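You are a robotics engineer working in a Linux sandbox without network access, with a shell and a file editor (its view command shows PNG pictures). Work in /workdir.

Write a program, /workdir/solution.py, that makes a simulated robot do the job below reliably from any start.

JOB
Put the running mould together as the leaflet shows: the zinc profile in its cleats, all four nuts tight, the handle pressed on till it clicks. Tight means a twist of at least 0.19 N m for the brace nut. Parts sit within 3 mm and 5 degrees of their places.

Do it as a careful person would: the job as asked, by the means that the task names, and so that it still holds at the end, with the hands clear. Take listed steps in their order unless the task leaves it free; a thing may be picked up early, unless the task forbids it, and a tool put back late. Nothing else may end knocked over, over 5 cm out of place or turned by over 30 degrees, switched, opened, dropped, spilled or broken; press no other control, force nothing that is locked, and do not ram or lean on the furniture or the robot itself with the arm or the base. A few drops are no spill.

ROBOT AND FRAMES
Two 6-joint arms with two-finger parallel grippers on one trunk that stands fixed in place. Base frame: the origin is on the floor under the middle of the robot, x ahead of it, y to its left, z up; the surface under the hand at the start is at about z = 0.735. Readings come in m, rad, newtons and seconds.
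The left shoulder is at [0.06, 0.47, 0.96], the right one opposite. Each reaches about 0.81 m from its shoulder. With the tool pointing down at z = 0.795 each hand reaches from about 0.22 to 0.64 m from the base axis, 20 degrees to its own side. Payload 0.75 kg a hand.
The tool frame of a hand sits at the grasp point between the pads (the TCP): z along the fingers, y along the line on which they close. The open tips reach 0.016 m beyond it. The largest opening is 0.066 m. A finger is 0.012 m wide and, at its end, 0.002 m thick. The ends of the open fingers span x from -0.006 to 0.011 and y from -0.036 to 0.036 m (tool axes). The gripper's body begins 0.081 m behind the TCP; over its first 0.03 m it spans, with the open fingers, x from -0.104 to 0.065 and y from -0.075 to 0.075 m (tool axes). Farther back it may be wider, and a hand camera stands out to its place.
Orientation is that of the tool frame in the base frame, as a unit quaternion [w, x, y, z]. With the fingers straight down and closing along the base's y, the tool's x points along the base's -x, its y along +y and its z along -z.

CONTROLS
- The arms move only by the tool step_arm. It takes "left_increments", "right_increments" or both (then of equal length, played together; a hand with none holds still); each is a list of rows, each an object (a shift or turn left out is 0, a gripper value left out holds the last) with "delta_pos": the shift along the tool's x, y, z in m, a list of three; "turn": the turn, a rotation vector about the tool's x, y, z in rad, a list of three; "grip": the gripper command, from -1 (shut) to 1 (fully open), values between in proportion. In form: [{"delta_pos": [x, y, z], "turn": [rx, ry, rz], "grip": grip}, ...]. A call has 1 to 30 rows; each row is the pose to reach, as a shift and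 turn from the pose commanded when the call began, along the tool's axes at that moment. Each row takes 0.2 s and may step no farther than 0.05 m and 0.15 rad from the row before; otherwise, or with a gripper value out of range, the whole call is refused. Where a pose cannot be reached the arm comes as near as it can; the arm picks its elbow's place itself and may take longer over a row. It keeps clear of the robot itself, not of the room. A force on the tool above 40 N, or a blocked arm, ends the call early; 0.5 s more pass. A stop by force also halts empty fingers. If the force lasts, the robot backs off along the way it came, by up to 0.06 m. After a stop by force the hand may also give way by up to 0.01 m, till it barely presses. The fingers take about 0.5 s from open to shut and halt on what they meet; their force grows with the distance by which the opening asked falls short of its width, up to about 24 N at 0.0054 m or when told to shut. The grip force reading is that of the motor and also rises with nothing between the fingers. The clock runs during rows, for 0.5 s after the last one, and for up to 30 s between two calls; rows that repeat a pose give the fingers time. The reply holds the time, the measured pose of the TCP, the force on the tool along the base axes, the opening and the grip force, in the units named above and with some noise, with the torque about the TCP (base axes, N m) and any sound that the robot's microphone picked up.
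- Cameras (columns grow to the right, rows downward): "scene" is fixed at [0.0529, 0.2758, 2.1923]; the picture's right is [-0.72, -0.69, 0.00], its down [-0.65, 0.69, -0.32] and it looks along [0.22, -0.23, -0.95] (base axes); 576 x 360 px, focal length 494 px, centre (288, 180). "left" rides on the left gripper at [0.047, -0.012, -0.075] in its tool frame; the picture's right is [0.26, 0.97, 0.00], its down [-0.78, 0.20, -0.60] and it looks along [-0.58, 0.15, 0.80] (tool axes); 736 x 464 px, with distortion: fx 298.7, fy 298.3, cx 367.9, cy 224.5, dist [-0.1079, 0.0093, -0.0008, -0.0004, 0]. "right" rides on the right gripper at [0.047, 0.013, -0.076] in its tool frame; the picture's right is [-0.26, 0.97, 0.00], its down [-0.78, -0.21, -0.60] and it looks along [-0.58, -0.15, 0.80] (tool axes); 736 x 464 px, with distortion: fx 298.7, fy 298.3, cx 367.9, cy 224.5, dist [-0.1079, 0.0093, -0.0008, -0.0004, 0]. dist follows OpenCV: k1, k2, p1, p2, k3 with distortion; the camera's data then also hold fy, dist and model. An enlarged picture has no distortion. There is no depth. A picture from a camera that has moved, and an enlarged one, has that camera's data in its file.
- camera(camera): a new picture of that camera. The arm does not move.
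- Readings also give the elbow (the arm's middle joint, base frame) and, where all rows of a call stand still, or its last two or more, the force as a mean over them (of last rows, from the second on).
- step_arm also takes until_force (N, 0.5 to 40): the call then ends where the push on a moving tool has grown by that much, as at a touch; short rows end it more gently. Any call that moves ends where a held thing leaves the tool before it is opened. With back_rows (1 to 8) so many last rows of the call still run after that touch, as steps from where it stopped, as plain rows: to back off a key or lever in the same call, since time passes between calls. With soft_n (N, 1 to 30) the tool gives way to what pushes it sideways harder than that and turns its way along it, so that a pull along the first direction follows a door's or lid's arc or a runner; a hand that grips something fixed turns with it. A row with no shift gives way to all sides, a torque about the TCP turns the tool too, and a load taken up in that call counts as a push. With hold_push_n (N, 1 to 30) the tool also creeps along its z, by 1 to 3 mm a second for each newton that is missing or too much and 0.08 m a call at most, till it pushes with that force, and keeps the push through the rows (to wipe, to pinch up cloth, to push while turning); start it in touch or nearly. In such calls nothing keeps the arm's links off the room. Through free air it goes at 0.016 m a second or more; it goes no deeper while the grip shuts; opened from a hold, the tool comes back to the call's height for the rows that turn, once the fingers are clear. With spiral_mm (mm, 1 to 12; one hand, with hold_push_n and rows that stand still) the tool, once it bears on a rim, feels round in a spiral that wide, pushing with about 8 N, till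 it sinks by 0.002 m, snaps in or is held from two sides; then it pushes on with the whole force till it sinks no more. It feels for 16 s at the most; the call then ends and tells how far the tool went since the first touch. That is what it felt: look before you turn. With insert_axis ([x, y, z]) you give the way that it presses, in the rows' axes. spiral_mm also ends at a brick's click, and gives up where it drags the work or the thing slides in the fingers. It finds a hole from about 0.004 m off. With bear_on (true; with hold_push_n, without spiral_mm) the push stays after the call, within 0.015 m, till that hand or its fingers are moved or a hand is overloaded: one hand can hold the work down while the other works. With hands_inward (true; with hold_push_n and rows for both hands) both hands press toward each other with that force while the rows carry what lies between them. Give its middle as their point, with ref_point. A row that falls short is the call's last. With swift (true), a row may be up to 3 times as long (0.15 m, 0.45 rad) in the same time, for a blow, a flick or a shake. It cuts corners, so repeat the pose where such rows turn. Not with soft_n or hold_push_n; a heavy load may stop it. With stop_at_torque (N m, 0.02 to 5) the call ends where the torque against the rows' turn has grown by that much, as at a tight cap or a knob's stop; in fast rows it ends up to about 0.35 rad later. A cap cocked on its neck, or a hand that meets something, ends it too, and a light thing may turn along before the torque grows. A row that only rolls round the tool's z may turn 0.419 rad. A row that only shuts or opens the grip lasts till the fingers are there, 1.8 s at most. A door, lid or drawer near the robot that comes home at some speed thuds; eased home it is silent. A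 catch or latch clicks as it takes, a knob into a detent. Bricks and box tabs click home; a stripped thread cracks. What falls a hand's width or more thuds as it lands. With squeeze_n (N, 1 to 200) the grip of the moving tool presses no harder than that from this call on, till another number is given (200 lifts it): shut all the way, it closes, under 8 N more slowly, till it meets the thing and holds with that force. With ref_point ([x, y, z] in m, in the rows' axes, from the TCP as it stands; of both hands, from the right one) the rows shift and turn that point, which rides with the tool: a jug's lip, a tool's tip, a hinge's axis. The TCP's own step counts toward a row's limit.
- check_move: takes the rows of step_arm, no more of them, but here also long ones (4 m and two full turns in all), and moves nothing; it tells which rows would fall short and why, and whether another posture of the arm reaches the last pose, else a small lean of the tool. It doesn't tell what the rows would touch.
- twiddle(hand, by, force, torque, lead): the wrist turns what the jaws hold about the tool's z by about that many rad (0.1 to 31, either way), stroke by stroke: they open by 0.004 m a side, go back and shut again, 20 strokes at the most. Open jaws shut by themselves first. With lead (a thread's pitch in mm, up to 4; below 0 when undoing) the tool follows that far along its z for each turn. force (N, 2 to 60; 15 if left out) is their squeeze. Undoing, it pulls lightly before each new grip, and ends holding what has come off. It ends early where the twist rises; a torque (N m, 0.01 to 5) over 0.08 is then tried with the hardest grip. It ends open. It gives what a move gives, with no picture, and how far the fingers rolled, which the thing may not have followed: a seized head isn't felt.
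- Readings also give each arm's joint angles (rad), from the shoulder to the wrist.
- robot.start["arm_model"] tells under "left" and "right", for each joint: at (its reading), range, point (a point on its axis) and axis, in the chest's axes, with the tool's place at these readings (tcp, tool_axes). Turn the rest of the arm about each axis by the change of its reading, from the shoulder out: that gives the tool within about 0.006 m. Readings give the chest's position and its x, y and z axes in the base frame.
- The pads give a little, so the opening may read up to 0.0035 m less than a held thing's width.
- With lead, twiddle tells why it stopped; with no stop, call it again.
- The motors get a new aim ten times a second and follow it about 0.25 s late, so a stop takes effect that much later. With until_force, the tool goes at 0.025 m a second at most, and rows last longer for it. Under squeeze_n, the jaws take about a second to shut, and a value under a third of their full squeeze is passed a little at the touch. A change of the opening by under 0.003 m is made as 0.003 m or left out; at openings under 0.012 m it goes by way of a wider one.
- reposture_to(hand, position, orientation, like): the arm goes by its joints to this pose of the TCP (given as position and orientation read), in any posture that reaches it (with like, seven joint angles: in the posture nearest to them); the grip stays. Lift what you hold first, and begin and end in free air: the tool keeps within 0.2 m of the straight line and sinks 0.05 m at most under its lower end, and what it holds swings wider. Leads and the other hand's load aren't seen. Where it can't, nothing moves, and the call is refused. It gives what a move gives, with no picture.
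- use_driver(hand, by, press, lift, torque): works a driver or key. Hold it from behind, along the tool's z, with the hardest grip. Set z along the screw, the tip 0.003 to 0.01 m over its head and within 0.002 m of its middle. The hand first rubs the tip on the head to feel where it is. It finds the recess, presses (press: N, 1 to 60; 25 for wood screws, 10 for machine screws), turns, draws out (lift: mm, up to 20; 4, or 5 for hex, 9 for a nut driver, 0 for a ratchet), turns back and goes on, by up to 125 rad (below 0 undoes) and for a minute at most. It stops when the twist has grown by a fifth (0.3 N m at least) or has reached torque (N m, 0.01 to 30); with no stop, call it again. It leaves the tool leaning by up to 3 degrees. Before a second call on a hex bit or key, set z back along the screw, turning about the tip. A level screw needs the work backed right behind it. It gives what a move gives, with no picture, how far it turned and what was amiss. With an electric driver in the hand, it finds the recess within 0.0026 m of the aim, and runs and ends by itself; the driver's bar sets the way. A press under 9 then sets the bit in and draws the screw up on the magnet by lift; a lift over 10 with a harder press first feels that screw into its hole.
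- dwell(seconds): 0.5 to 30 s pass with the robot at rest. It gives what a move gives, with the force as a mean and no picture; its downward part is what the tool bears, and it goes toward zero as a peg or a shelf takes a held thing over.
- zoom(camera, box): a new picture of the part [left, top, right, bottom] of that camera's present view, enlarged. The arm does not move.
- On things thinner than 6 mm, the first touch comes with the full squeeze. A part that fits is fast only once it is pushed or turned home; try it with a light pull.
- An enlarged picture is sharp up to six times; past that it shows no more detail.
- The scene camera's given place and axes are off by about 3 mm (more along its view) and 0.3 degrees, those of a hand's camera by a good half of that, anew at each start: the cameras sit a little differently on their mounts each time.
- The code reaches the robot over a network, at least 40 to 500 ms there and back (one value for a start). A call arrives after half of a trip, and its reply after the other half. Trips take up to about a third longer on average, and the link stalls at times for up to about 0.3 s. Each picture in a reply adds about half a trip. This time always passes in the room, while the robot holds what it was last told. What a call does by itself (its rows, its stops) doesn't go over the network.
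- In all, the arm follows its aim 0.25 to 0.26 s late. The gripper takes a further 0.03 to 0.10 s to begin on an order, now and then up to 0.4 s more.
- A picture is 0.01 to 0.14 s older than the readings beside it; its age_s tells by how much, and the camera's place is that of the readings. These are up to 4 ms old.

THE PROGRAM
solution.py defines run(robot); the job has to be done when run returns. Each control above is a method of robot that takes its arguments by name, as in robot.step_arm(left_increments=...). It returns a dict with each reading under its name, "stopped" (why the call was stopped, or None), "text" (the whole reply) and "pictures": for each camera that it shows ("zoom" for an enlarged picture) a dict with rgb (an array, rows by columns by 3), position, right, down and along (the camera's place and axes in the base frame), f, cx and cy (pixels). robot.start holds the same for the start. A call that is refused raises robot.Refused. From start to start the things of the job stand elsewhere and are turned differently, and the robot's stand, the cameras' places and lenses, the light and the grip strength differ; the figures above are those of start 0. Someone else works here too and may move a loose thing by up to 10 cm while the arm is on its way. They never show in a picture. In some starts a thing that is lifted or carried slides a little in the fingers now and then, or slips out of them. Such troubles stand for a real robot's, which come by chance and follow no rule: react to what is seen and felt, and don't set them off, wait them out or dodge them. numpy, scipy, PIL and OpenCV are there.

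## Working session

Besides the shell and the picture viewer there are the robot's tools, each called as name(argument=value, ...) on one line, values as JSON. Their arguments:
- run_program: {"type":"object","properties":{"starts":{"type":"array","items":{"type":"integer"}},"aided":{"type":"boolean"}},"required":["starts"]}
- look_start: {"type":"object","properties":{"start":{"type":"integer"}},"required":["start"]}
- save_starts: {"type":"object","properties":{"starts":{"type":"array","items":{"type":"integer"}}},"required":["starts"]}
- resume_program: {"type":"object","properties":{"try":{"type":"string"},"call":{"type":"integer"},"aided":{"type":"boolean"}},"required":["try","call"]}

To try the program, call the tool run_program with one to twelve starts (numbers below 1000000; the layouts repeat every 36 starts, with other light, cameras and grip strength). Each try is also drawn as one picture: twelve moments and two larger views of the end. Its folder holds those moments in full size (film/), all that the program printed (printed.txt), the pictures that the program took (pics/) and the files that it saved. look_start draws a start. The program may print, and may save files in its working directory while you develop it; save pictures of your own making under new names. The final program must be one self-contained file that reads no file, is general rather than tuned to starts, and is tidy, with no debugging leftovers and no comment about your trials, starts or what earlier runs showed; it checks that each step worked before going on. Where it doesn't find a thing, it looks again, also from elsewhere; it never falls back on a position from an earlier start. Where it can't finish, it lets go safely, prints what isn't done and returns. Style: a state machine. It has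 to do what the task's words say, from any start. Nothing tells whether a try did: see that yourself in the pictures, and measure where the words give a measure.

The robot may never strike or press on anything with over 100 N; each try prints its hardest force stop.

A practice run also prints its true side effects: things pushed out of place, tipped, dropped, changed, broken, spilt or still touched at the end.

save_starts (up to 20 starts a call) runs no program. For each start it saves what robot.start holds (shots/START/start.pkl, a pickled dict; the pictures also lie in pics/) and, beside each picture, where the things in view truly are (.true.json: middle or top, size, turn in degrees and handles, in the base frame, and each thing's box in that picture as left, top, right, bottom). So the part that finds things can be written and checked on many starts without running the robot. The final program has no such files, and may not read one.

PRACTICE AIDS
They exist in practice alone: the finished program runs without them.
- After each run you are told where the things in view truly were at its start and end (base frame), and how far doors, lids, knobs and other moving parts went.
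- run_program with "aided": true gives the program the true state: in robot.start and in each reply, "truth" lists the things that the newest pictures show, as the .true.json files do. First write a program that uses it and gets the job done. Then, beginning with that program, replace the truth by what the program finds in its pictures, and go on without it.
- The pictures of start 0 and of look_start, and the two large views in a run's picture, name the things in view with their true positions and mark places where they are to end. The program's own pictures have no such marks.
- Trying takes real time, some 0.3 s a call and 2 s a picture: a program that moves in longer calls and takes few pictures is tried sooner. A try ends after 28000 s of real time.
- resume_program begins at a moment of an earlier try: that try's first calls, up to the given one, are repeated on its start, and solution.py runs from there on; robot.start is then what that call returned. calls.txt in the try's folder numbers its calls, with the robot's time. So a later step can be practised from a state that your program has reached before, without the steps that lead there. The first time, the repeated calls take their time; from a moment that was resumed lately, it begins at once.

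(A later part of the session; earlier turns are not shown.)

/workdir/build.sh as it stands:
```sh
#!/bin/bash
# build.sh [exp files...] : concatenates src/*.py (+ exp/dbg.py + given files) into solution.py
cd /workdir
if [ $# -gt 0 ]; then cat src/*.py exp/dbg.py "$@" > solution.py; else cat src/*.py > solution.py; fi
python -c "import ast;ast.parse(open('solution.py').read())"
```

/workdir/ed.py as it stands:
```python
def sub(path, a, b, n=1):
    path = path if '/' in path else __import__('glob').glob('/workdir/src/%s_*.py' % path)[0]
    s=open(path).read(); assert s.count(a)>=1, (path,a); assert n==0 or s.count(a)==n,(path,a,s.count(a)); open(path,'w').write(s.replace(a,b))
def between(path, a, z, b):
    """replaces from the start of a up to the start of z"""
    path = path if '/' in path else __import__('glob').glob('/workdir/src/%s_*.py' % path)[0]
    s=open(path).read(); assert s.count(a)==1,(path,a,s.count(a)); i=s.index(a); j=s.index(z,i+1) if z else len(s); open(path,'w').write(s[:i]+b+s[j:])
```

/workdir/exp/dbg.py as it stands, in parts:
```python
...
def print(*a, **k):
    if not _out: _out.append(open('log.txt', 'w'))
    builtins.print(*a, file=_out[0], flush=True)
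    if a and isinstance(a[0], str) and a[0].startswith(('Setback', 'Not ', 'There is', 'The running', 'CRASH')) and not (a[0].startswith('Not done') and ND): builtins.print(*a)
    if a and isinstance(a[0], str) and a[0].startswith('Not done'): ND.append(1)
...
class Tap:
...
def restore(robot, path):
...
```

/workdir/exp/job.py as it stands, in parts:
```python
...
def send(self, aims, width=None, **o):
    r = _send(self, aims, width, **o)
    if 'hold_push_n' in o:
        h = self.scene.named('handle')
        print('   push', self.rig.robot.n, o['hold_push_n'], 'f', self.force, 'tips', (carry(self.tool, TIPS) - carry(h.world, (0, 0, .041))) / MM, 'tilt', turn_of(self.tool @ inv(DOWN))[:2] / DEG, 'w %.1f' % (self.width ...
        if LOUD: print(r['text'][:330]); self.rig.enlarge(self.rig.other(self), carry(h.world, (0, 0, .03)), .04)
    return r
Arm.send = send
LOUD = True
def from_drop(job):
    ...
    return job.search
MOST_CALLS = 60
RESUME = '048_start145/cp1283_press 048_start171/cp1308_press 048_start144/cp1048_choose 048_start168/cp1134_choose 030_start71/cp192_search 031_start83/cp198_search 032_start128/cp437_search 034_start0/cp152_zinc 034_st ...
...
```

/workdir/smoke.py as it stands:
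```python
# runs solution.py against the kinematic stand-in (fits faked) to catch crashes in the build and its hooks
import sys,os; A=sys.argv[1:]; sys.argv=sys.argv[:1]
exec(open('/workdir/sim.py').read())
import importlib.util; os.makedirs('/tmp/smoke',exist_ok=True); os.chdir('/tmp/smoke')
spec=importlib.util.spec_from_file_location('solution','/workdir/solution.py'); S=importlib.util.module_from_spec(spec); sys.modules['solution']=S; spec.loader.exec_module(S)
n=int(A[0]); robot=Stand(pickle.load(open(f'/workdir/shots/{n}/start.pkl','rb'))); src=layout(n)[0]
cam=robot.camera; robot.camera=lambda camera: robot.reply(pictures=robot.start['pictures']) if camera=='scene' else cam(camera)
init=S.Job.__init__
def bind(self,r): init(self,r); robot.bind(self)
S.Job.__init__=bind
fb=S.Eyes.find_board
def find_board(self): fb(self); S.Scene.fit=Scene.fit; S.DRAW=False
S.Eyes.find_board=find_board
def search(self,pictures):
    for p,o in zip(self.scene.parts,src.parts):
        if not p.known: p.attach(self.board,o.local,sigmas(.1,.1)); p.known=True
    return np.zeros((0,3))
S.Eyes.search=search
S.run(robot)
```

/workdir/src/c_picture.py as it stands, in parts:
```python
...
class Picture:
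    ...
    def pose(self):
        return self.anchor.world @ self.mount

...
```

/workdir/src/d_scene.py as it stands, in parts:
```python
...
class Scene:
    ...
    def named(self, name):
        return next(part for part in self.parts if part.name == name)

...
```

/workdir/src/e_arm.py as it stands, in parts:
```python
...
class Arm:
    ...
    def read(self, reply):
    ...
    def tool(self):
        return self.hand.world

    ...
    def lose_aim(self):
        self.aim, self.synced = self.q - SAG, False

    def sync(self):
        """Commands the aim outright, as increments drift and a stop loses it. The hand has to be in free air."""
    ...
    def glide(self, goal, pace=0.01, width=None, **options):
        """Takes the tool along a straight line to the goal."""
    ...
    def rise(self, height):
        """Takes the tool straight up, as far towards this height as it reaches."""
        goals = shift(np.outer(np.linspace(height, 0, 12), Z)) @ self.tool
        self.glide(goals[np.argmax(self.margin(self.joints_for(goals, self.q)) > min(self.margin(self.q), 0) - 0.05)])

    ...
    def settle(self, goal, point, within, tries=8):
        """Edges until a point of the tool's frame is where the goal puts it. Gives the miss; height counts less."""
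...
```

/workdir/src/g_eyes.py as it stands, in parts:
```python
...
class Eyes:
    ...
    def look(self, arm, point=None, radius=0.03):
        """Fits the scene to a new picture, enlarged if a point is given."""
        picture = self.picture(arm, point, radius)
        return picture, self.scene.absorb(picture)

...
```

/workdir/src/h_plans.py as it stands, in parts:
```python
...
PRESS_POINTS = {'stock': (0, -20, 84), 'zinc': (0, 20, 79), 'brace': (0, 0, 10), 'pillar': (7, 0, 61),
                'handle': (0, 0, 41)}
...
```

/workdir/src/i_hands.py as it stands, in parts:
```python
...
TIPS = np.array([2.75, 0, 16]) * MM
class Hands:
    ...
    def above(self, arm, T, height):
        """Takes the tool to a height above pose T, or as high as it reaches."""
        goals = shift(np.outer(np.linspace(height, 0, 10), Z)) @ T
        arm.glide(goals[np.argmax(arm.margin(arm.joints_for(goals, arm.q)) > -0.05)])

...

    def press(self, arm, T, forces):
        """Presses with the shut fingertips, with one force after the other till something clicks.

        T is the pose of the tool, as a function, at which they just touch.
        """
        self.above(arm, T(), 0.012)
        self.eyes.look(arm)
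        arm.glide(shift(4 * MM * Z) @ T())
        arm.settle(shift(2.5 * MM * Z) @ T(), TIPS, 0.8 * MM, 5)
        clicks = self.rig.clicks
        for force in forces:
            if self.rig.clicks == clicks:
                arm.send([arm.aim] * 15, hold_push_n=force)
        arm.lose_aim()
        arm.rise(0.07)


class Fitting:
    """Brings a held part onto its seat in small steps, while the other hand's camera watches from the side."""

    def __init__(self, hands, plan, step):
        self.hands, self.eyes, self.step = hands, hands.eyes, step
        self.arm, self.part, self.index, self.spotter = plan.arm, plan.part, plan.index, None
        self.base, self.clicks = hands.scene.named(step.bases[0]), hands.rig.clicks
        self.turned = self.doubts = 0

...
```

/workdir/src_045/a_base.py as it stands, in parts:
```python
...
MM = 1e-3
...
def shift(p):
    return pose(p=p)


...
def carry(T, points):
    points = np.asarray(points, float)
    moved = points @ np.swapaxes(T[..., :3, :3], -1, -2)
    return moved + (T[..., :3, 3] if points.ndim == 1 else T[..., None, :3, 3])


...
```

```bash
cd /workdir && cat src/j_job.py src/e_arm.py
```

```text
# ---------------------------------------------------------------- the job

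def kit_scene():
    scene = Scene()
    for name, kind, shape, count in (
            ('board', 'board', board_shape(), 1), ('leaflet', 'leaflet', leaflet_shape(), 1),
            ('slipper', 'slipper', slipper_shape(), 1), ('stock', 'stock', stock_shape(), 1),
            ('zinc', 'zinc', zinc_shape(), 1), ('long brace', 'brace', brace_shape(93.5), 1),
            ('short brace', 'brace', brace_shape(70.7), 1), ('pillar', 'pillar', pillar_shape(), 2),
            ('nut', 'nut', nut_shape(), 4), ('handle', 'handle', handle_shape(), 1)):
        for _ in range(count):
            scene.add(name, kind, shape)
    return scene


class Job:
    """The state machine. Each state is a method that gives the next one; a failure leads to 'recover'."""

    MOST_SETBACKS, MOST_CHOICES = 18, 150

    def __init__(self, robot):
        self.scene = kit_scene()
        self.rig = Rig(robot, self.scene)
        self.space = Space(self.rig, self.scene)
        self.eyes = Eyes(self.rig, self.scene, self.space)
        self.planner = Planner(self.rig, self.scene, self.space, self.eyes)
        self.hands = Hands(self.rig, self.scene, self.space, self.eyes)
        self.steps, self.done = leaflet_steps(), []
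        self.plan = self.fitting = None
        self.setbacks = self.choices = self.failures = self.searches = 0
        self.eyes.lay_out_kit()

    def run(self):
        state = self.choose
        while state:
            try:
                state = state()
            except (Failed, self.rig.robot.Refused, ValueError, IndexError) as trouble:
                print('Setback in %s: %s' % (state.__name__, trouble))
                self.setbacks += 1
                self.failures += 1
                if self.setbacks < self.MOST_SETBACKS:
                    state = self.recover
                else:
                    state = self.give_up if self.setbacks < self.MOST_SETBACKS + 3 else self.report

    # ------------------------------------------------------------ finding the parts

    def survey(self):
        eyes, leaflet = self.eyes, self.scene.named('leaflet')
        if self.setbacks:
            self.space.park()
        for arm in self.rig.arms:
            arm.forget()
        eyes.find_board()
        pictures = eyes.survey()
        eyes.slide_to_fit(leaflet, pictures, eyes.board.world @ shift((0.26, 0, -9 * MM)), 0.12, 15 * DEG)
        for part in self.planner.loose():
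            if not part.held and not any((self.scene.fit(picture, part) or 0) >= SEEN for picture in pictures):
                part.lose()
        unseen = eyes.search(pictures)
        for _ in range(6):
            if eyes.missing() and len(unseen):
                crowded = np.argmax([np.sum(norm(unseen - point) < 0.04) for point in unseen[::10]])
                point = unseen[::10][crowded]
                unseen = unseen[norm(unseen - point) > 0.08]
                eyes.search(eyes.look_around(point, 0.25, ((10, 40), (35, -30))))
        return self.choose

    def search(self):
        """Looks for what is missing: first around where it was last, then everywhere, from new sides each time."""
        eyes = self.eyes
        self.searches += 1
        for part in eyes.missing():
            if not part.known and part.local[2, 3] > 0:
                point = np.r_[part.centre[:2], BOARD_TOP]
                pictures = eyes.look_around(point, 0.33, ((15, 25), (35, -35), (35, 70)))
                eyes.search(pictures)
                if eyes.lose_knocked([other for other in self.planner.loose() if other is not part], pictures):
                    eyes.search(pictures)
        if eyes.missing():
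            eyes.search(eyes.survey(40 * (-1) ** self.searches * self.searches ** 0.5))
        return self.choose

    # ------------------------------------------------------------ moving the parts

    def choose(self):
        planner, fitting = self.planner, self.fitting
        self.choices += 1
        if self.choices > self.MOST_CHOICES:
            return self.give_up
        if not planner.board.known:
            return self.survey
        if not self.steps:
            return self.inspect
        if fitting and not fitting.part.step and planner.slipper.known:
            return self.check
        missing, step = self.eyes.missing(), self.steps[0]
        needed = not planner.slipper.known or not (fitting or any(part.name == step.part for part in planner.loose()))
        if missing and self.searches < (3 if needed else 1):
            return self.search
        if needed:
            print('Not found: the %s' % (step.part if planner.slipper.known else 'slipper'))
            return self.give_up
        if self.failures >= 3:
            planner.barred.append((step, planner.slipper.place))
            self.failures = 0
        held = next((arm.load for arm in self.rig.arms if arm.load), None)
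        self.plan = planner.onward(held, self.steps) if held else planner.next_move(self.steps, bool(fitting))
        if not self.plan:
            print('There is no way to get on with %s' % step.name)
            return self.give_up
        if self.plan is FASTEN:
            return self.tighten if step.part == 'nut' else self.press
        if not planner.confirm(self.plan):
            return self.choose
        if held:
            return self.fit if self.plan.purpose == 'fit' else self.set_down
        return {'slide': self.slide, 'raise': self.stand_up}.get(self.plan.purpose, self.pick)

    def pick(self):
        plan = self.plan
        self.space.park(but=plan.arm)
        self.hands.pick(plan)
        self.plan = (self.planner.fitting(plan.part, self.steps[0]) if plan.purpose == 'fit' else
                     self.planner.carriage(plan.part, plan.goal[None], 0.025, 'ferry'))
        if not self.plan:
            raise Failed('the %s sits badly in the fingers' % plan.part.name)
        return self.fit if plan.purpose == 'fit' else self.set_down

    def stand_up(self):
        self.space.park(but=self.plan.arm)
        self.hands.stand_up(self.plan)
        return self.choose

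    def set_down(self):
        self.space.park(but=self.plan.arm)
        if self.plan.purpose == 'back':
            fitting = Fitting(self.hands, self.plan, ZINC_BACK)
            fitting.approach()
            fitting.insert()
            fitting.release()
            fitting.rest()
        else:
            self.hands.set_down(self.plan)
        return self.choose

    def slide(self):
        self.space.park(but=self.plan.arm)
        self.hands.slide(self.plan)
        return self.choose

    def fit(self):
        self.space.park(but=self.plan.arm)
        fitting = Fitting(self.hands, self.plan, self.steps[0])
        fitting.approach()
        self.fitting = fitting
        fitting.insert()
        fitting.release()
        return self.check

    # ------------------------------------------------------------ making sure, and making fast

    def check(self):
        """Makes sure that the part has come to rest on its seat."""
        fitting, step = self.fitting, self.steps[0]
        height = fitting.rest()
        if height is None:
            self.fitting = None
            raise Failed('the %s is not on its seat' % step.part)
        fitting.part.step = step
        return self.choose if step.part in ('nut', 'handle') or height > 2 * MM else self.tick

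    def tighten(self):
        nut = self.fitting.part
        arm, T, hold = self.planner.upright(nut.centre + 0.0115 * Z, 0.04, [], steadied=True)
        if hold and not self.planner.confirm(hold):
            return self.choose
        self.space.park(but=arm)
        tightening = Tightening(self.fitting, arm)
        tightening.start(T, hold)
        while not tightening.stroke():
            if self.fitting.turned > tightening.LONGEST_RUN:
                nut.step = self.fitting = None
                nut.lose()
                raise Failed('the nut does not take the thread')
        self.hands.let_go(arm, 0.035)
        tightening.observe()
        if hold:
            self.hands.let_go(hold.arm)
        if self.fitting.turned < tightening.LEAST_RUN:
            raise Failed('the nut binds above the brace')
        return self.tick

    def press(self):
        fitting, part = self.fitting, self.fitting.part
        point = np.array(PRESS_POINTS[part.kind]) * MM
        arm, T, _ = self.planner.upright(carry(part.world, point) + TIPS[2] * Z, 0, self.space.obstacles([part]))

        def touching():
            return pose(T[:3, :3], carry(part.world, point) - T[:3, :3] @ TIPS)

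        self.space.park(but=arm)
        self.hands.hover(arm, touching(), 0.035, 0)
        fitting.arm, fitting.spotter = arm, self.eyes.watch_from_side(arm, fitting.mouth, [arm.joints_for(T)])
        fitting.shake_mould(2)
        self.hands.check_mould([fitting.spotter, arm])
        self.hands.press(arm, touching, (15, 22, 30) if part.kind == 'handle' else (8,))
        arm.grip(OPEN)
        height = fitting.rest()
        if height is None or height > 2 * MM or (part.kind == 'handle' and not fitting.clicked):
            raise Failed('the %s is not pressed home' % part.name)
        return self.tick

    def tick(self):
        print('Done: %s' % self.steps[0].name)
        self.done.append(self.fitting)
        self.steps, self.fitting = self.steps[1:], None
        self.failures = self.searches = 0
        return self.choose

    def inspect(self):
        """A last look at the whole mould from several sides."""
        slipper = self.planner.slipper
        slipper.loosen(2 * FLAT)
        for fitting in self.done:
            fitting.part.loosen(sigmas(0.7, 0.5))
        point = carry(slipper.world, np.array([0, -60, 60]) * MM)
        looks = [self.eyes.look(arm) for arm in self.eyes.views(point, 0.25, ((50, 15), (35, -40), (35, 60)))]
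        for fitting in (fitting for fitting in self.done if fitting.part.kind in ('zinc', 'nut', 'handle')):
            seen = any((shares.get(fitting.part) or 0) > SURE for _, shares in looks)
            if (not seen and fitting.rest() is None) or norm(fitting.misses()).max() > 3 * MM:
                print('Not confirmed in the last look: %s' % fitting.step.name)
        self.space.park()
        return self.report

    # ------------------------------------------------------------ when something has gone wrong

    def free_hands(self):
        """Lets go of all that is not being carried, and lifts the hands that are down among the parts."""
        for arm in self.rig.arms:
            if not arm.load and arm.width < OPEN - 13 * MM:
                arm.grip(arm.width + 13 * MM)
            if arm.tool[2, 3] < BOARD_TOP + 0.16:
                arm.rise(0.05)

    def recover(self):
        fitting = self.fitting
        if fitting and fitting.part.held and fitting.height() < fitting.step.lead - fitting.step.bite:
            fitting.release()
        self.free_hands()
        self.searches = 0
        if fitting:
            fitting.part.step = None
            self.fitting = None if fitting.part.held else fitting
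        return self.choose

    def give_up(self):
        """Sets down what is still in the hands, and takes them out of the way."""
        self.free_hands()
        for arm in self.rig.arms:
            if arm.load:
                self.plan = self.planner.put_away(arm.load, self.steps)
                if self.plan:
                    self.set_down()
                else:
                    self.hands.lower_and_leave(arm, arm.tool[2, 3] - BOARD_TOP - TIPS[2])
        self.space.park()
        return self.report

    def report(self):
        for step in self.steps:
            print('Not done: %s' % step.name)
        if not self.steps:
            print('The running mould is together.')


def run(robot):
    Job(robot).run()

# ---------------------------------------------------------------- the arms

LINKS = np.array([(0, 0, 0), (0, 0, 0), (0.06, 0, 0.3), (0, 0, 0.3), (0, 0, 0), (0, 0, 0)])
WRIST_TO_TOOL = 0.1997
LOWEST = np.array([-0.9, -1.6, 0.5, -2.4, -1.7, -2.85])
HIGHEST = np.array([1.9, 1.21, 2.9, 2.4, 2.1, 2.85])
STRAIGHT = 0.25  # the wrist does no work while it is bent by less than this
HOME = np.array([0.0, -0.25, 1.8, 0.0, 1.55, 0.0])
SAG = np.array([0.5, 26, 5, 0, 1, 0]) * 1e-3  # a joint rests within its FRICTION of this far from its aim
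FRICTION = np.array([2.5, 21.5, 4, 1, 1, 2]) * 1e-3
LEARN = 0.4
TOUCH, OVERLOAD = 2.5, 18  # N, upward on the tool
DOWN = spin(Y, np.pi)
OPEN = 0.066
LIGHT, UNLIMITED = 7, 200  # N of squeeze: so little that a part turns between the pads, and no limit


class Arm:
    """An arm: its kinematics with the errors learnt so far, and moves that allow for its joints' friction."""

    def __init__(self, rig, scene, side):
        self.rig, self.scene, self.side = rig, scene, side
        start, sign = rig.robot.start, 1 if side == 'right' else -1
        self.sign = sign
        self.shoulder = np.array(start['chest position']) + (0.06, -0.47 * sign, 0)
        self.axes = np.array([sign * Z, Y, Y, sign * Z, Y, sign * Z])
        self.errors, self.span = np.zeros(9), scene.enrol(self, 9)
        self.hand = Node(scene, self, pose(), sigmas(0.5, 0.12))
        self.q = None
        self.read(start)
        self.lens_place = carry(inv(self.reading), start['pictures'][side]['position'])
        self.camera = Node(scene, self.hand, pose(), np.zeros(6))
        self.forget()
        self.view = Picture(start['pictures'][side], self)
        self.aim, self.synced = self.q.copy(), False
        self.sag = SAG
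        self.load_width, self.squeeze = 0, UNLIMITED
        scene.arms.append(self)

    def forget(self):
        """Takes the errors of the joints, of the shoulder's place and of the camera's mount to be unknown."""
        self.correct(-self.errors)
        self.scene.fade(self.span, 0, np.r_[np.array([0.6, 0.5, 0.6, 2, 2.2, 3]) * DEG, np.full(3, 3.5 * MM)])
        self.camera.attach(self.hand, shift(self.lens_place), sigmas(1.8, 0.3))

    def frames(self, q):
        """The frames of the six joints and of the tool, without the errors."""
        frames = [shift(self.shoulder)]
        for k in range(6):
            frames.append(frames[-1] @ shift(LINKS[k]) @ spin(self.axes[k], q[..., k]))
        return frames[1:] + [frames[-1] @ shift(WRIST_TO_TOOL * Z)]

    def solve(self, T, like=None):
        """Joint angles for a pose of the tool, without the errors; NaN beyond reach.

        The wrist bends the same way as in the joint angles 'like', or else the way that suits best.
        """
        wrist = T[..., :3, 3] - T[..., :3, 2] * WRIST_TO_TOOL - self.shoulder
        upper, fore, kink = norm(LINKS[2]), norm(LINKS[3]), np.arctan2(LINKS[2, 0], LINKS[2, 2])
        cosine = (norm(wrist) ** 2 - upper ** 2 - fore ** 2) / (2 * upper * fore)
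        bend = np.arccos(np.clip(cosine, -1, 1))
        swing = np.arctan2(wrist[..., 1], wrist[..., 0])
        pitch = (np.arctan2(norm(wrist[..., :2]), wrist[..., 2]) - kink
                 - np.arctan2(fore * np.sin(bend), upper + fore * np.cos(bend)))
        rest = inv(spin(Z, swing) @ spin(Y, pitch + bend + kink)) @ T
        sign = self.sign
        q = np.stack([sign * swing, pitch, bend + kink, sign * np.arctan2(rest[..., 1, 2], rest[..., 0, 2]),
                      np.arccos(np.clip(rest[..., 2, 2], -1, 1)),
                      sign * np.arctan2(rest[..., 2, 1], -rest[..., 2, 0])], -1)
        q = np.where(np.abs(cosine)[..., None] > 1, np.nan, q)
        flipped = q * (1, 1, 1, 1, -1, 1) - np.pi * np.sign(q) * (0, 0, 0, 1, 0, 1)
        flip = self.margin(q) < np.minimum(self.margin(flipped), 0.3) if like is None else like[..., 4] < 0
        return np.where(np.asarray(flip)[..., None], flipped, q)

    def tool_at(self, q):
        return shift(self.errors[6:]) @ self.frames(q + self.errors[:6])[-1] @ self.hand.local

    def joints_for(self, T, like=None):
        return self.solve(shift(-self.errors[6:]) @ T @ inv(self.hand.local), like) - self.errors[:6]

    @staticmethod
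    def margin(q):
        """How far the joints are from their limits; negative beyond them."""
        limits = np.minimum(q - LOWEST, HIGHEST - q).min(-1)
        return np.nan_to_num(np.minimum(limits, np.abs(q[..., 4]) - STRAIGHT), nan=-1.0)

    def read(self, reply):
        w, x, y, z = reply[self.side + '_orientation']
        self.reading = pose(Rotation.from_quat([x, y, z, w]).as_matrix(), reply[self.side + '_position'])
        self.width = reply[self.side + '_width']
        self.force, self.moment = np.array(reply[self.side + '_wrist_force']), np.array(reply[self.side + '_moment'])
        rough = np.delete(reply[self.side + '_joint angles'], 2)
        q = self.solve(self.reading, rough)
        q = q if np.all(np.abs(q - rough) < 0.05) else rough
        if self.q is not None:
            kept = np.exp(-np.sum(np.maximum(np.abs(q - self.q) - 0.002, 0)) / 1.2)
            self.scene.fade(self.hand.span, kept, sigmas(0.5, 0.12))
            self.hand.local = nudged(pose(), kept * offset(pose(), self.hand.local))
        self.q = q
        self.remainder = inv(self.frames(q)[-1]) @ self.reading
        self.correct(np.zeros(9))

    def correct(self, x):
        self.errors = self.errors + x
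        self.joints = shift(self.errors[6:]) @ np.array(self.frames(self.q + self.errors[:6]))
        self.world = self.joints[-1] @ self.remainder

    def twists(self, about):
        axes = np.einsum('kij,kj->ki', self.joints[:6, :3, :3], self.axes)
        matrix = np.zeros((6, len(self.scene.covariance)))
        matrix[:, self.span] = np.c_[np.c_[np.cross(axes, about - self.joints[:6, :3, 3]), axes].T, np.eye(6)[:, :3]]
        return matrix

    @property
    def tool(self):
        return self.hand.world

    @property
    def load(self):
        return next((part for part in self.scene.parts if part.parent is self.hand), None)

    def bodies(self):
        tool = self.tool
        fingers = [(FINGERS[side], tool @ shift(side * self.width / 2 * Y)) for side in (-1, 1)]
        return fingers + [(PALM, tool), ([FOREARM], self.joints[2])]

    def rows(self, aims):
        steps = inv(self.frames(self.aim)[-1]) @ self.frames(aims)[-1]
        return [{'delta_pos': step[:3, 3].tolist(), 'turn': turn_of(step).tolist()} for step in steps]

    def permits(self, aims):
        """Whether the robot, which keeps clear of its own body, would get to the last of these joint angles."""
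        text = self.rig.call('check_move', **{self.side + '_increments': self.rows(aims)})['text']
        return ' %d (' % len(aims) not in text or 'body' not in text

    def send(self, aims, width=None, **options):
        """Commands these joint angles, a row for each."""
        for first in range(0, len(aims), 30):
            chunk = np.array(aims[first:first + 30])
            rows = self.rows(chunk)
            if width is not None:
                for row in rows:
                    row['grip'] = float(np.clip(2 * width / OPEN - 1, -1, 1))
            reply = self.rig.call('step_arm', **{self.side + '_increments': rows}, **options)
            self.aim = chunk[-1]
            if reply['stopped']:
                self.lose_aim()
            part = self.load
            if part and self.width < 0.4 * self.load_width:
                part.lose()
                raise Failed('the %s slipped out of the fingers' % part.name)
            if reply['stopped']:
                break
        return reply

    def lose_aim(self):
        self.aim, self.synced = self.q - SAG, False

    def sync(self):
        """Commands the aim outright, as increments drift and a stop loses it. The hand has to be in free air."""
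        if not self.synced:
            self.aim = np.clip(self.q - SAG - FRICTION, LOWEST - 0.1, HIGHEST + 0.05)
        T = self.frames(self.aim)[-1]
        self.rig.call('reposture_to', hand=self.side, position=T[:3, 3].tolist(),
                      orientation=np.roll(Rotation.from_matrix(T[:3, :3]).as_quat(), 1).tolist(),
                      like=np.insert(self.aim, 2, 0).tolist())
        self.synced = True

    def paced(self, aims, pace):
        """The same way from the present aim, in rows of at most pace metres."""
        rows, last = [], self.aim
        for aim in aims:
            trace = self.frames(last + np.linspace(0, 1, 9)[:, None] * (aim - last))[-1]
            steps = offset(trace[:-1], trace[1:])
            count = int(np.ceil(8 * max(norm(steps[:, :3]).max() / pace, norm(steps[:, 3:]).max() / 0.13, 1e-3)))
            rows += [last + (aim - last) * (k + 1) / count for k in range(count)]
            last = aim
        return rows

    def follow(self, path, pace=0.04, width=None, **options):
        """Goes through these joint angles, each commanded beyond by what its friction will hold back."""
        aims, last, resting = [], self.q, self.q
        lag = np.clip(self.q - self.aim, self.sag - FRICTION, self.sag + FRICTION)
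        for q in path:
            moving = np.abs(q - resting) > 8e-4
            before, lag = lag, np.where(moving, self.sag - np.sign(q - resting) * FRICTION, lag)
            aims += [last - lag, q - lag] if np.abs(lag - before).max() > 0.01 else [q - lag]
            last, resting = q, np.where(moving, q, resting)
        aims = self.paced(aims, pace)
        return self.send(aims + aims[-1:], width, **options)

    def glide(self, goal, pace=0.01, width=None, **options):
        """Takes the tool along a straight line to the goal."""
        whole = offset(self.tool, goal)
        count = int(np.ceil(norm(whole[:3]) / pace + 1e-6))
        path = self.joints_for(nudged(self.tool, np.outer(np.arange(1, count + 1) / count, whole)), self.q)
        if self.margin(path[-1]) < -0.15 or np.isnan(path).any():
            raise Failed('out of the %s hand\'s reach' % self.side)
        return self.follow(path, 2 * pace, width, **options)

    def rise(self, height):
        """Takes the tool straight up, as far towards this height as it reaches."""
        goals = shift(np.outer(np.linspace(height, 0, 12), Z)) @ self.tool
        self.glide(goals[np.argmax(self.margin(self.joints_for(goals, self.q)) > min(self.margin(self.q), 0) - 0.05)])

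    def edge(self, goal, point, free=True):
        """One small step that brings a point of the tool's frame to where the goal puts it, by the surest joints.

        In free air, and wherever it bears on nothing, the joints' sag is learnt from how far they went.
        """
        here = carry(self.tool, point)
        weights = 1 / sigmas((0.25, 0.25, 0.6), (0.5, 0.5, 0.2))
        wanted = np.r_[carry(goal, point) - here, offset(self.tool, goal)[3:]] * weights
        slopes = self.twists(here)[:, self.span][:, :6] * weights[:, None]
        choices = []
        for shoulder, elbow in itertools.product((0, 1), (0, 1)):
            used = slopes * (1, shoulder, elbow, 1, 1, 1)
            change = np.linalg.solve(used.T @ used + np.eye(6) / 0.025 ** 2, used.T @ wanted)
            reverses = change[1] * (self.q - self.aim - self.sag)[1] > 0
            cost = np.sum((used @ change - wanted) ** 2) + 0.5 * shoulder + 2.5 * elbow + 5 * reverses
            choices.append((cost, change))
        change = min(choices, key=lambda choice: choice[0])[1]
        way = np.sign(change) * (np.abs(change) > np.array([0.6, 0.5, 1, 1, 1, 1.5]) * 1e-3)
        aim = np.where(way, self.q + change - self.sag + way * FRICTION, self.aim)
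        if not self.send(self.paced([aim], 0.015))['stopped'] and (free or self.force[2] < TOUCH):
            lag = self.q - self.aim
            sag = self.sag + LEARN * np.abs(way) * np.clip(lag - self.sag + way * FRICTION, -0.01, 0.01)
            self.sag = np.clip(sag, SAG - 0.02, SAG + 0.02)

    def settle(self, goal, point, within, tries=8):
        """Edges until a point of the tool's frame is where the goal puts it. Gives the miss; height counts less."""
        for attempt in range(tries + 1):
            miss = norm((carry(goal, point) - carry(self.tool, point)) * (1, 1, 0.4))
            twist = norm(offset(self.tool, goal)[3:] * (1, 1, 2.5))
            if attempt == tries or self.force[2] > OVERLOAD or (miss < within and twist < 1 * DEG):
                return miss
            self.edge(goal, point)

    def grip(self, width, squeeze=UNLIMITED):
        options = {} if squeeze == self.squeeze else {'squeeze_n': squeeze}
        self.squeeze = squeeze
        self.send([self.aim] * 3, width, **options)


class Overhead:
    """The fixed camera above the table."""

    def __init__(self, rig, scene):
        self.side, self.scene, self.reading = 'scene', scene, pose()
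        self.lens_place = np.array(rig.robot.start['pictures']['scene']['position'])
        self.camera = Node(scene, None, shift(self.lens_place), sigmas((3, 3, 6), 0.3))


class Rig:
    """The robot with both arms; every reply updates their readings."""

    def __init__(self, robot, scene):
        self.robot, self.clicks = robot, 0
        self.left, self.right = self.arms = [Arm(self, scene, side) for side in ('left', 'right')]
        self.overhead = Overhead(self, scene)

    def call(self, control, **arguments):
        reply = getattr(self.robot, control)(**arguments)
        self.clicks += any(sound in reply['text'].partition('heard')[2] for sound in ('click', 'snap'))
        for arm in self.arms:
            if arm.side + '_position' in reply:
                arm.read(reply)
        return reply

    def other(self, arm):
        return self.left if arm is self.right else self.right

    def photograph(self, arm):
        return Picture(self.call('camera', camera=arm.side)['pictures'][arm.side], arm)

    def enlarge(self, arm, point, radius):
        """An enlarged picture of what lies within the radius of the point."""
        view = arm.view
        half = view.size * np.clip(radius * view.focal[1] / norm(point - arm.camera.place) / view.size[1], 0.085, 0.49)
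        middle = np.clip(view.project(point), half, view.size - half)
        area = np.r_[middle - half, middle + half].astype(int).tolist()
        return Picture(self.call('zoom', camera=arm.side, box=area)['pictures']['zoom'], arm)
```

View /workdir/runs/052_start145/pics/1368_zoom.png

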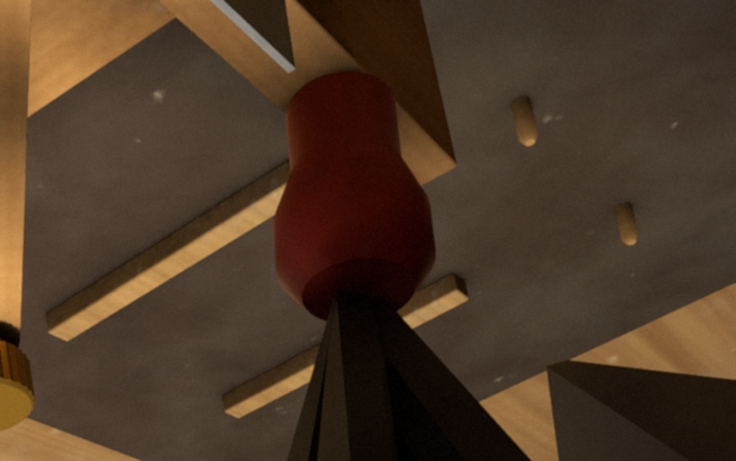

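```bash
cd /workdir && python - <<'E'
from ed import *
between('i', "    def press(self, arm, T, forces):", "class Fitting:", '''    def press(self, arm, T, rounds):
        """Presses with the shut fingertips till something clicks: in rounds of rising forces, with a lift in between.

        T is the pose of the tool, as a function, at which they just touch.
        """
        clicks = self.rig.clicks
        for forces in rounds:
            self.above(arm, T(), 0.014)
            arm.sync()
            self.eyes.look(arm)
            arm.glide(shift(7 * MM * Z) @ T())
            arm.settle(shift(5.5 * MM * Z) @ T(), TIPS, 0.8 * MM, 5)
            arm.glide(shift(0.5 * MM * Z) @ T())
            for force in forces:
                if self.rig.clicks == clicks:
                    arm.send([arm.aim] * 15, hold_push_n=force)
            arm.lose_aim()
            if self.rig.clicks > clicks:
                break
        arm.rise(0.07)


''')
sub('j', "(15, 22, 30) if part.kind == 'handle' else (8,))", "[(15, 22), (18, 25), (22, 30)] if part.kind == 'handle' else [(8,)])")
E
grep -n "def sub\|def between" -A6 ed.py; sed -n '/def press(self, arm/,/^class Fitting/p' src/i_hands.py; cat runs/052_start145/printed.txt | head -20; grep -n "push\|pressed" runs/048_start*/log.txt | cut -c1-260
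```

```text
1:def sub(path, a, b, n=1):
2-    path = path if '/' in path else __import__('glob').glob('/workdir/src/%s_*.py' % path)[0]
3-    s=open(path).read(); assert s.count(a)>=1, (path,a); assert n==0 or s.count(a)==n,(path,a,s.count(a)); open(path,'w').write(s.replace(a,b))
4:def between(path, a, z, b):
5-    """replaces from the start of a up to the start of z"""
6-    path = path if '/' in path else __import__('glob').glob('/workdir/src/%s_*.py' % path)[0]
7-    s=open(path).read(); assert s.count(a)==1,(path,a,s.count(a)); i=s.index(a); j=s.index(z,i+1) if z else len(s); open(path,'w').write(s[:i]+b+s[j:])
    def press(self, arm, T, rounds):
        """Presses with the shut fingertips till something clicks: in rounds of rising forces, with a lift in between.

        T is the pose of the tool, as a function, at which they just touch.
        """
        clicks = self.rig.clicks
        for forces in rounds:
            self.above(arm, T(), 0.014)
            arm.sync()
            self.eyes.look(arm)
            arm.glide(shift(7 * MM * Z) @ T())
            arm.settle(shift(5.5 * MM * Z) @ T(), TIPS, 0.8 * MM, 5)
            arm.glide(shift(0.5 * MM * Z) @ T())
            for force in forces:
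                if self.rig.clicks == clicks:
                    arm.send([arm.aim] * 15, hold_push_n=force)
            arm.lose_aim()
            if self.rig.clicks > clicks:
                break
        arm.rise(0.07)


class Fitting:
runs/048_start144/log.txt:913:   pressed, clicks 1
runs/048_start144/log.txt:921:Done: the handle pressed on its peg
runs/048_start145/log.txt:735:   pressed, clicks 0
runs/048_start145/log.txt:743:Setback in press: the handle is not pressed home
runs/048_start145/log.txt:758:   pressed, clicks 0
runs/048_start145/log.txt:766:Setback in press: the handle is not pressed home
runs/048_start145/log.txt:782:   pressed, clicks 1
runs/048_start145/log.txt:790:Done: the handle pressed on its peg
runs/048_start146/log.txt:810:   pressed, clicks 1
runs/048_start146/log.txt:818:Done: the handle pressed on its peg
runs/048_start147/log.txt:813:   pressed, clicks 1
runs/048_start147/log.txt:821:Done: the handle pressed on its peg
runs/048_start150/log.txt:823:   pressed, clicks 1
runs/048_start150/log.txt:831:Done: the handle pressed on its peg
runs/048_start152/log.txt:750:   pressed, clicks 1
runs/048_start152/log.txt:758:Done: the handle pressed on its peg
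runs/048_start155/log.txt:768:   pressed, clicks 1
runs/048_start155/log.txt:776:Done: the handle pressed on its peg
runs/048_start156/log.txt:851:   pressed, clicks 1
runs/048_start156/log.txt:859:Done: the handle pressed on its peg
runs/048_start168/log.txt:882:   pressed, clicks 1
runs/048_start168/log.txt:890:Done: the handle pressed on its peg
runs/048_start171/log.txt:796:   pressed, clicks 0
runs/048_start171/log.txt:804:Setback in press: the handle is not pressed home
runs/048_start171/log.txt:819:   pressed, clicks 0
runs/048_start171/log.txt:827:Setback in press: the handle is not pressed home
runs/048_start171/log.txt:843:   pressed, clicks 1
runs/048_start171/log.txt:851:Done: the handle pressed on its peg
runs/048_start172/log.txt:776:   pressed, clicks 1
runs/048_start172/log.txt:784:Done: the handle pressed on its peg
runs/048_start174/log.txt:756:   pressed, clicks 1
runs/048_start174/log.txt:764:Done: the handle pressed on its peg
```

```bash
cd /workdir && cat > exp/push.py <<'E'

LOUD = False
MOST_CALLS = 200
def run(robot):
    robot = Tap(robot)
    job = restore(robot, '/workdir/runs/048_start145/cp1283_press.pkl'); robot.n = 1294
    for a in job.rig.arms: a.read(robot.start); a.lose_aim()
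    arm = job.rig.left; h = job.scene.named('handle')
    print('before', arm.force, (carry(arm.tool, TIPS) - carry(h.world, (0, 0, .041))) / MM, arm.q)
    R = arm.tool[:3, :3]
    point = np.array(PRESS_POINTS['handle']) * MM
    job.hands.press(arm, lambda: pose(R, carry(h.world, point) - R @ TIPS), [(15, 22), (18, 25), (22, 30)])
E
./build.sh exp/job.py exp/push.py; sed -n 1285,1305p runs/048_start145/calls.txt | cut -c1-200; sed -n 1305,1335p runs/048_start171/calls.txt | cut -c1-200
```

```text
1285 1809.0 s step_arm
1286 1809.9 s reposture_to
1287 1813.7 s step_arm
1288 1813.9 s camera
1289 1816.0 s step_arm
1290 1816.2 s camera
1291 1817.9 s step_arm
1292 1818.8 s step_arm
1293 1819.7 s step_arm
1294 1820.6 s step_arm
1295 1824.3 s step_arm
1296 1828.0 s step_arm
1297 1831.7 s step_arm
1298 1834.5 s step_arm
1299 1836.2 s step_arm
1300 1836.3 s camera
1301 1837.1 s camera
1302 1837.8 s zoom
1303 1838.3 s camera
1304 1839.0 s zoom
1305 1841.5 s step_arm
1305 1751.1 s camera
1306 1751.7 s zoom
1307 1752.3 s camera
1308 1752.7 s zoom
1309 1758.8 s step_arm
1310 1761.3 s step_arm
1311 1762.1 s reposture_to
1312 1765.8 s step_arm
1313 1766.0 s camera
1314 1767.9 s step_arm
1315 1768.0 s camera
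1316 1769.6 s step_arm
1317 1770.5 s step_arm
1318 1771.4 s step_arm
1319 1772.2 s step_arm
1320 1775.8 s step_arm
1321 1779.5 s step_arm
1322 1783.1 s step_arm
1323 1785.7 s step_arm
1324 1787.4 s step_arm
1325 1787.5 s camera
1326 1788.3 s camera
1327 1788.8 s zoom
1328 1789.3 s camera
1329 1790.1 s zoom
1330 1792.2 s step_arm
1331 1792.3 s camera
1332 1793.0 s camera
1333 1793.6 s zoom
1334 1794.2 s camera
1335 1794.9 s zoom
```

resume_program(try="048_start145", call=1294, aided=true)

```text
start 145: the program ran to its end; ended at 1836 s after 10 calls; force stops 0; side effects: none; picture: runs/053_start145/film.png
truly, at the start (base frame, m): stock middle [0.486, -0.36, 0.797], turned -90.0 degrees; zinc profile middle [0.406, -0.335, 0.795], turned -90.0 degrees; pillar middle [0.551, 0.276, 0.774], turned -49.0 degrees; long brace middle [0.495, 0.26, 0.757], turned -89.0 degrees; pillar middle [0.351, 0.357, 0.774], turned -117.0 degrees; short brace middle [0.435, 0.26, 0.757], turned -92.0 degrees; brace nut middle [0.55, 0.151, 0.752], turned -117.0 degrees; brace nut middle [0.241, 0.24, 0.752], turned -131.0 degrees; brace nut middle [0.381, -0.177, 0.752], turned 117.0 degrees; brace nut middle [0.244, -0.22, 0.752], turned -131.0 degrees; red handle middle [0.429, -0.228, 0.758], turned 103.0 degrees; slipper middle [0.395, 0.03, 0.797], turned -90.0 degrees; running mould work board middle [0.4, -0.04, 0.749], turned -90.0 degrees
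truly, at the end (base frame, m): stock middle [0.331, 0.021, 0.797], turned -93.0 degrees; zinc profile middle [0.322, -0.009, 0.8], turned -93.0 degrees; pillar middle [0.238, 0.096, 0.799], turned -8.0 degrees; long brace middle [0.285, 0.014, 0.834], turned 119.0 degrees; pillar middle [0.439, 0.084, 0.799], turned 106.0 degrees; short brace middle [0.385, 0.037, 0.834], turned -138.0 degrees; brace nut middle [0.239, 0.096, 0.847], turned -99.0 degrees; brace nut middle [0.438, 0.084, 0.847], turned -94.0 degrees; brace nut middle [0.333, -0.009, 0.847], turned 104.0 degrees; brace nut middle [0.33, -0.067, 0.847], turned -166.0 degrees; red handle middle [0.338, 0.096, 0.85], turned 133.0 degrees; slipper middle [0.338, 0.09, 0.797], turned -93.0 degrees; running mould work board middle [0.4, -0.04, 0.749], turned -90.0 degrees; leaflet middle [0.735, -0.049, 0.868], turned -82.0 degrees
```

```bash
cd /workdir && cat runs/053_start145/log.txt runs/053_start145/printed.txt | cut -c1-250
```

```text
before [-6.8  9.2 -0.1] [0.1 1.2 1.8] [ 0.9  0.5  1.5 -0.   1.2 -0.1]
   [1297] NEWPLACE stock [330.  21. 797.] -93.0 0
   [1297] NEWPLACE zinc profile [322.  -8. 800.] -93.0 0
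   [1297] NEWPLACE pillar [238.  96. 799.] -8.0 0
   [1297] NEWPLACE pillar [438.  84. 799.] 106.0 0
   [1297] NEWPLACE brace nut [330. -67. 847.] -166.0 0
   [1297] NEWPLACE running mould work board [400. -40. 749.] -90.0 0
   [1297] NEWPLACE leaflet [735. -49. 868.] -82.0 0
      pic 1297 l f298 boar:0.98 slip:0.91 stoc:0.82 long:0.97 zinc:0.58 hand:0.58 pill:1.00
   [1303] SOUND ['heard: snap']
   push 1303 15 f [-1.9  2.6 19.7] tips [ 0.1 -0.2 -2. ] tilt [0.2 0.1] w 0.0 lag [ -4.    2.8   5.9   4.1 -10.3  -5. ]
   pressed, clicks 1
```

```bash
cd /workdir && sed -i 's/^MOST_CALLS = 60/MOST_CALLS = 2800/; s/^LOUD = True/LOUD = False/' exp/job.py && ./build.sh exp/job.py && awk 'length>120 {print FILENAME": "FNR}' src/*.py; time OMP_NUM_THREADS=1 python smoke.py 0 2>&1 | tail -15; cp -r src src_053
```

```text
The running mould is together.
real	0m44.141s
user	0m43.711s
sys	0m0.669s
```

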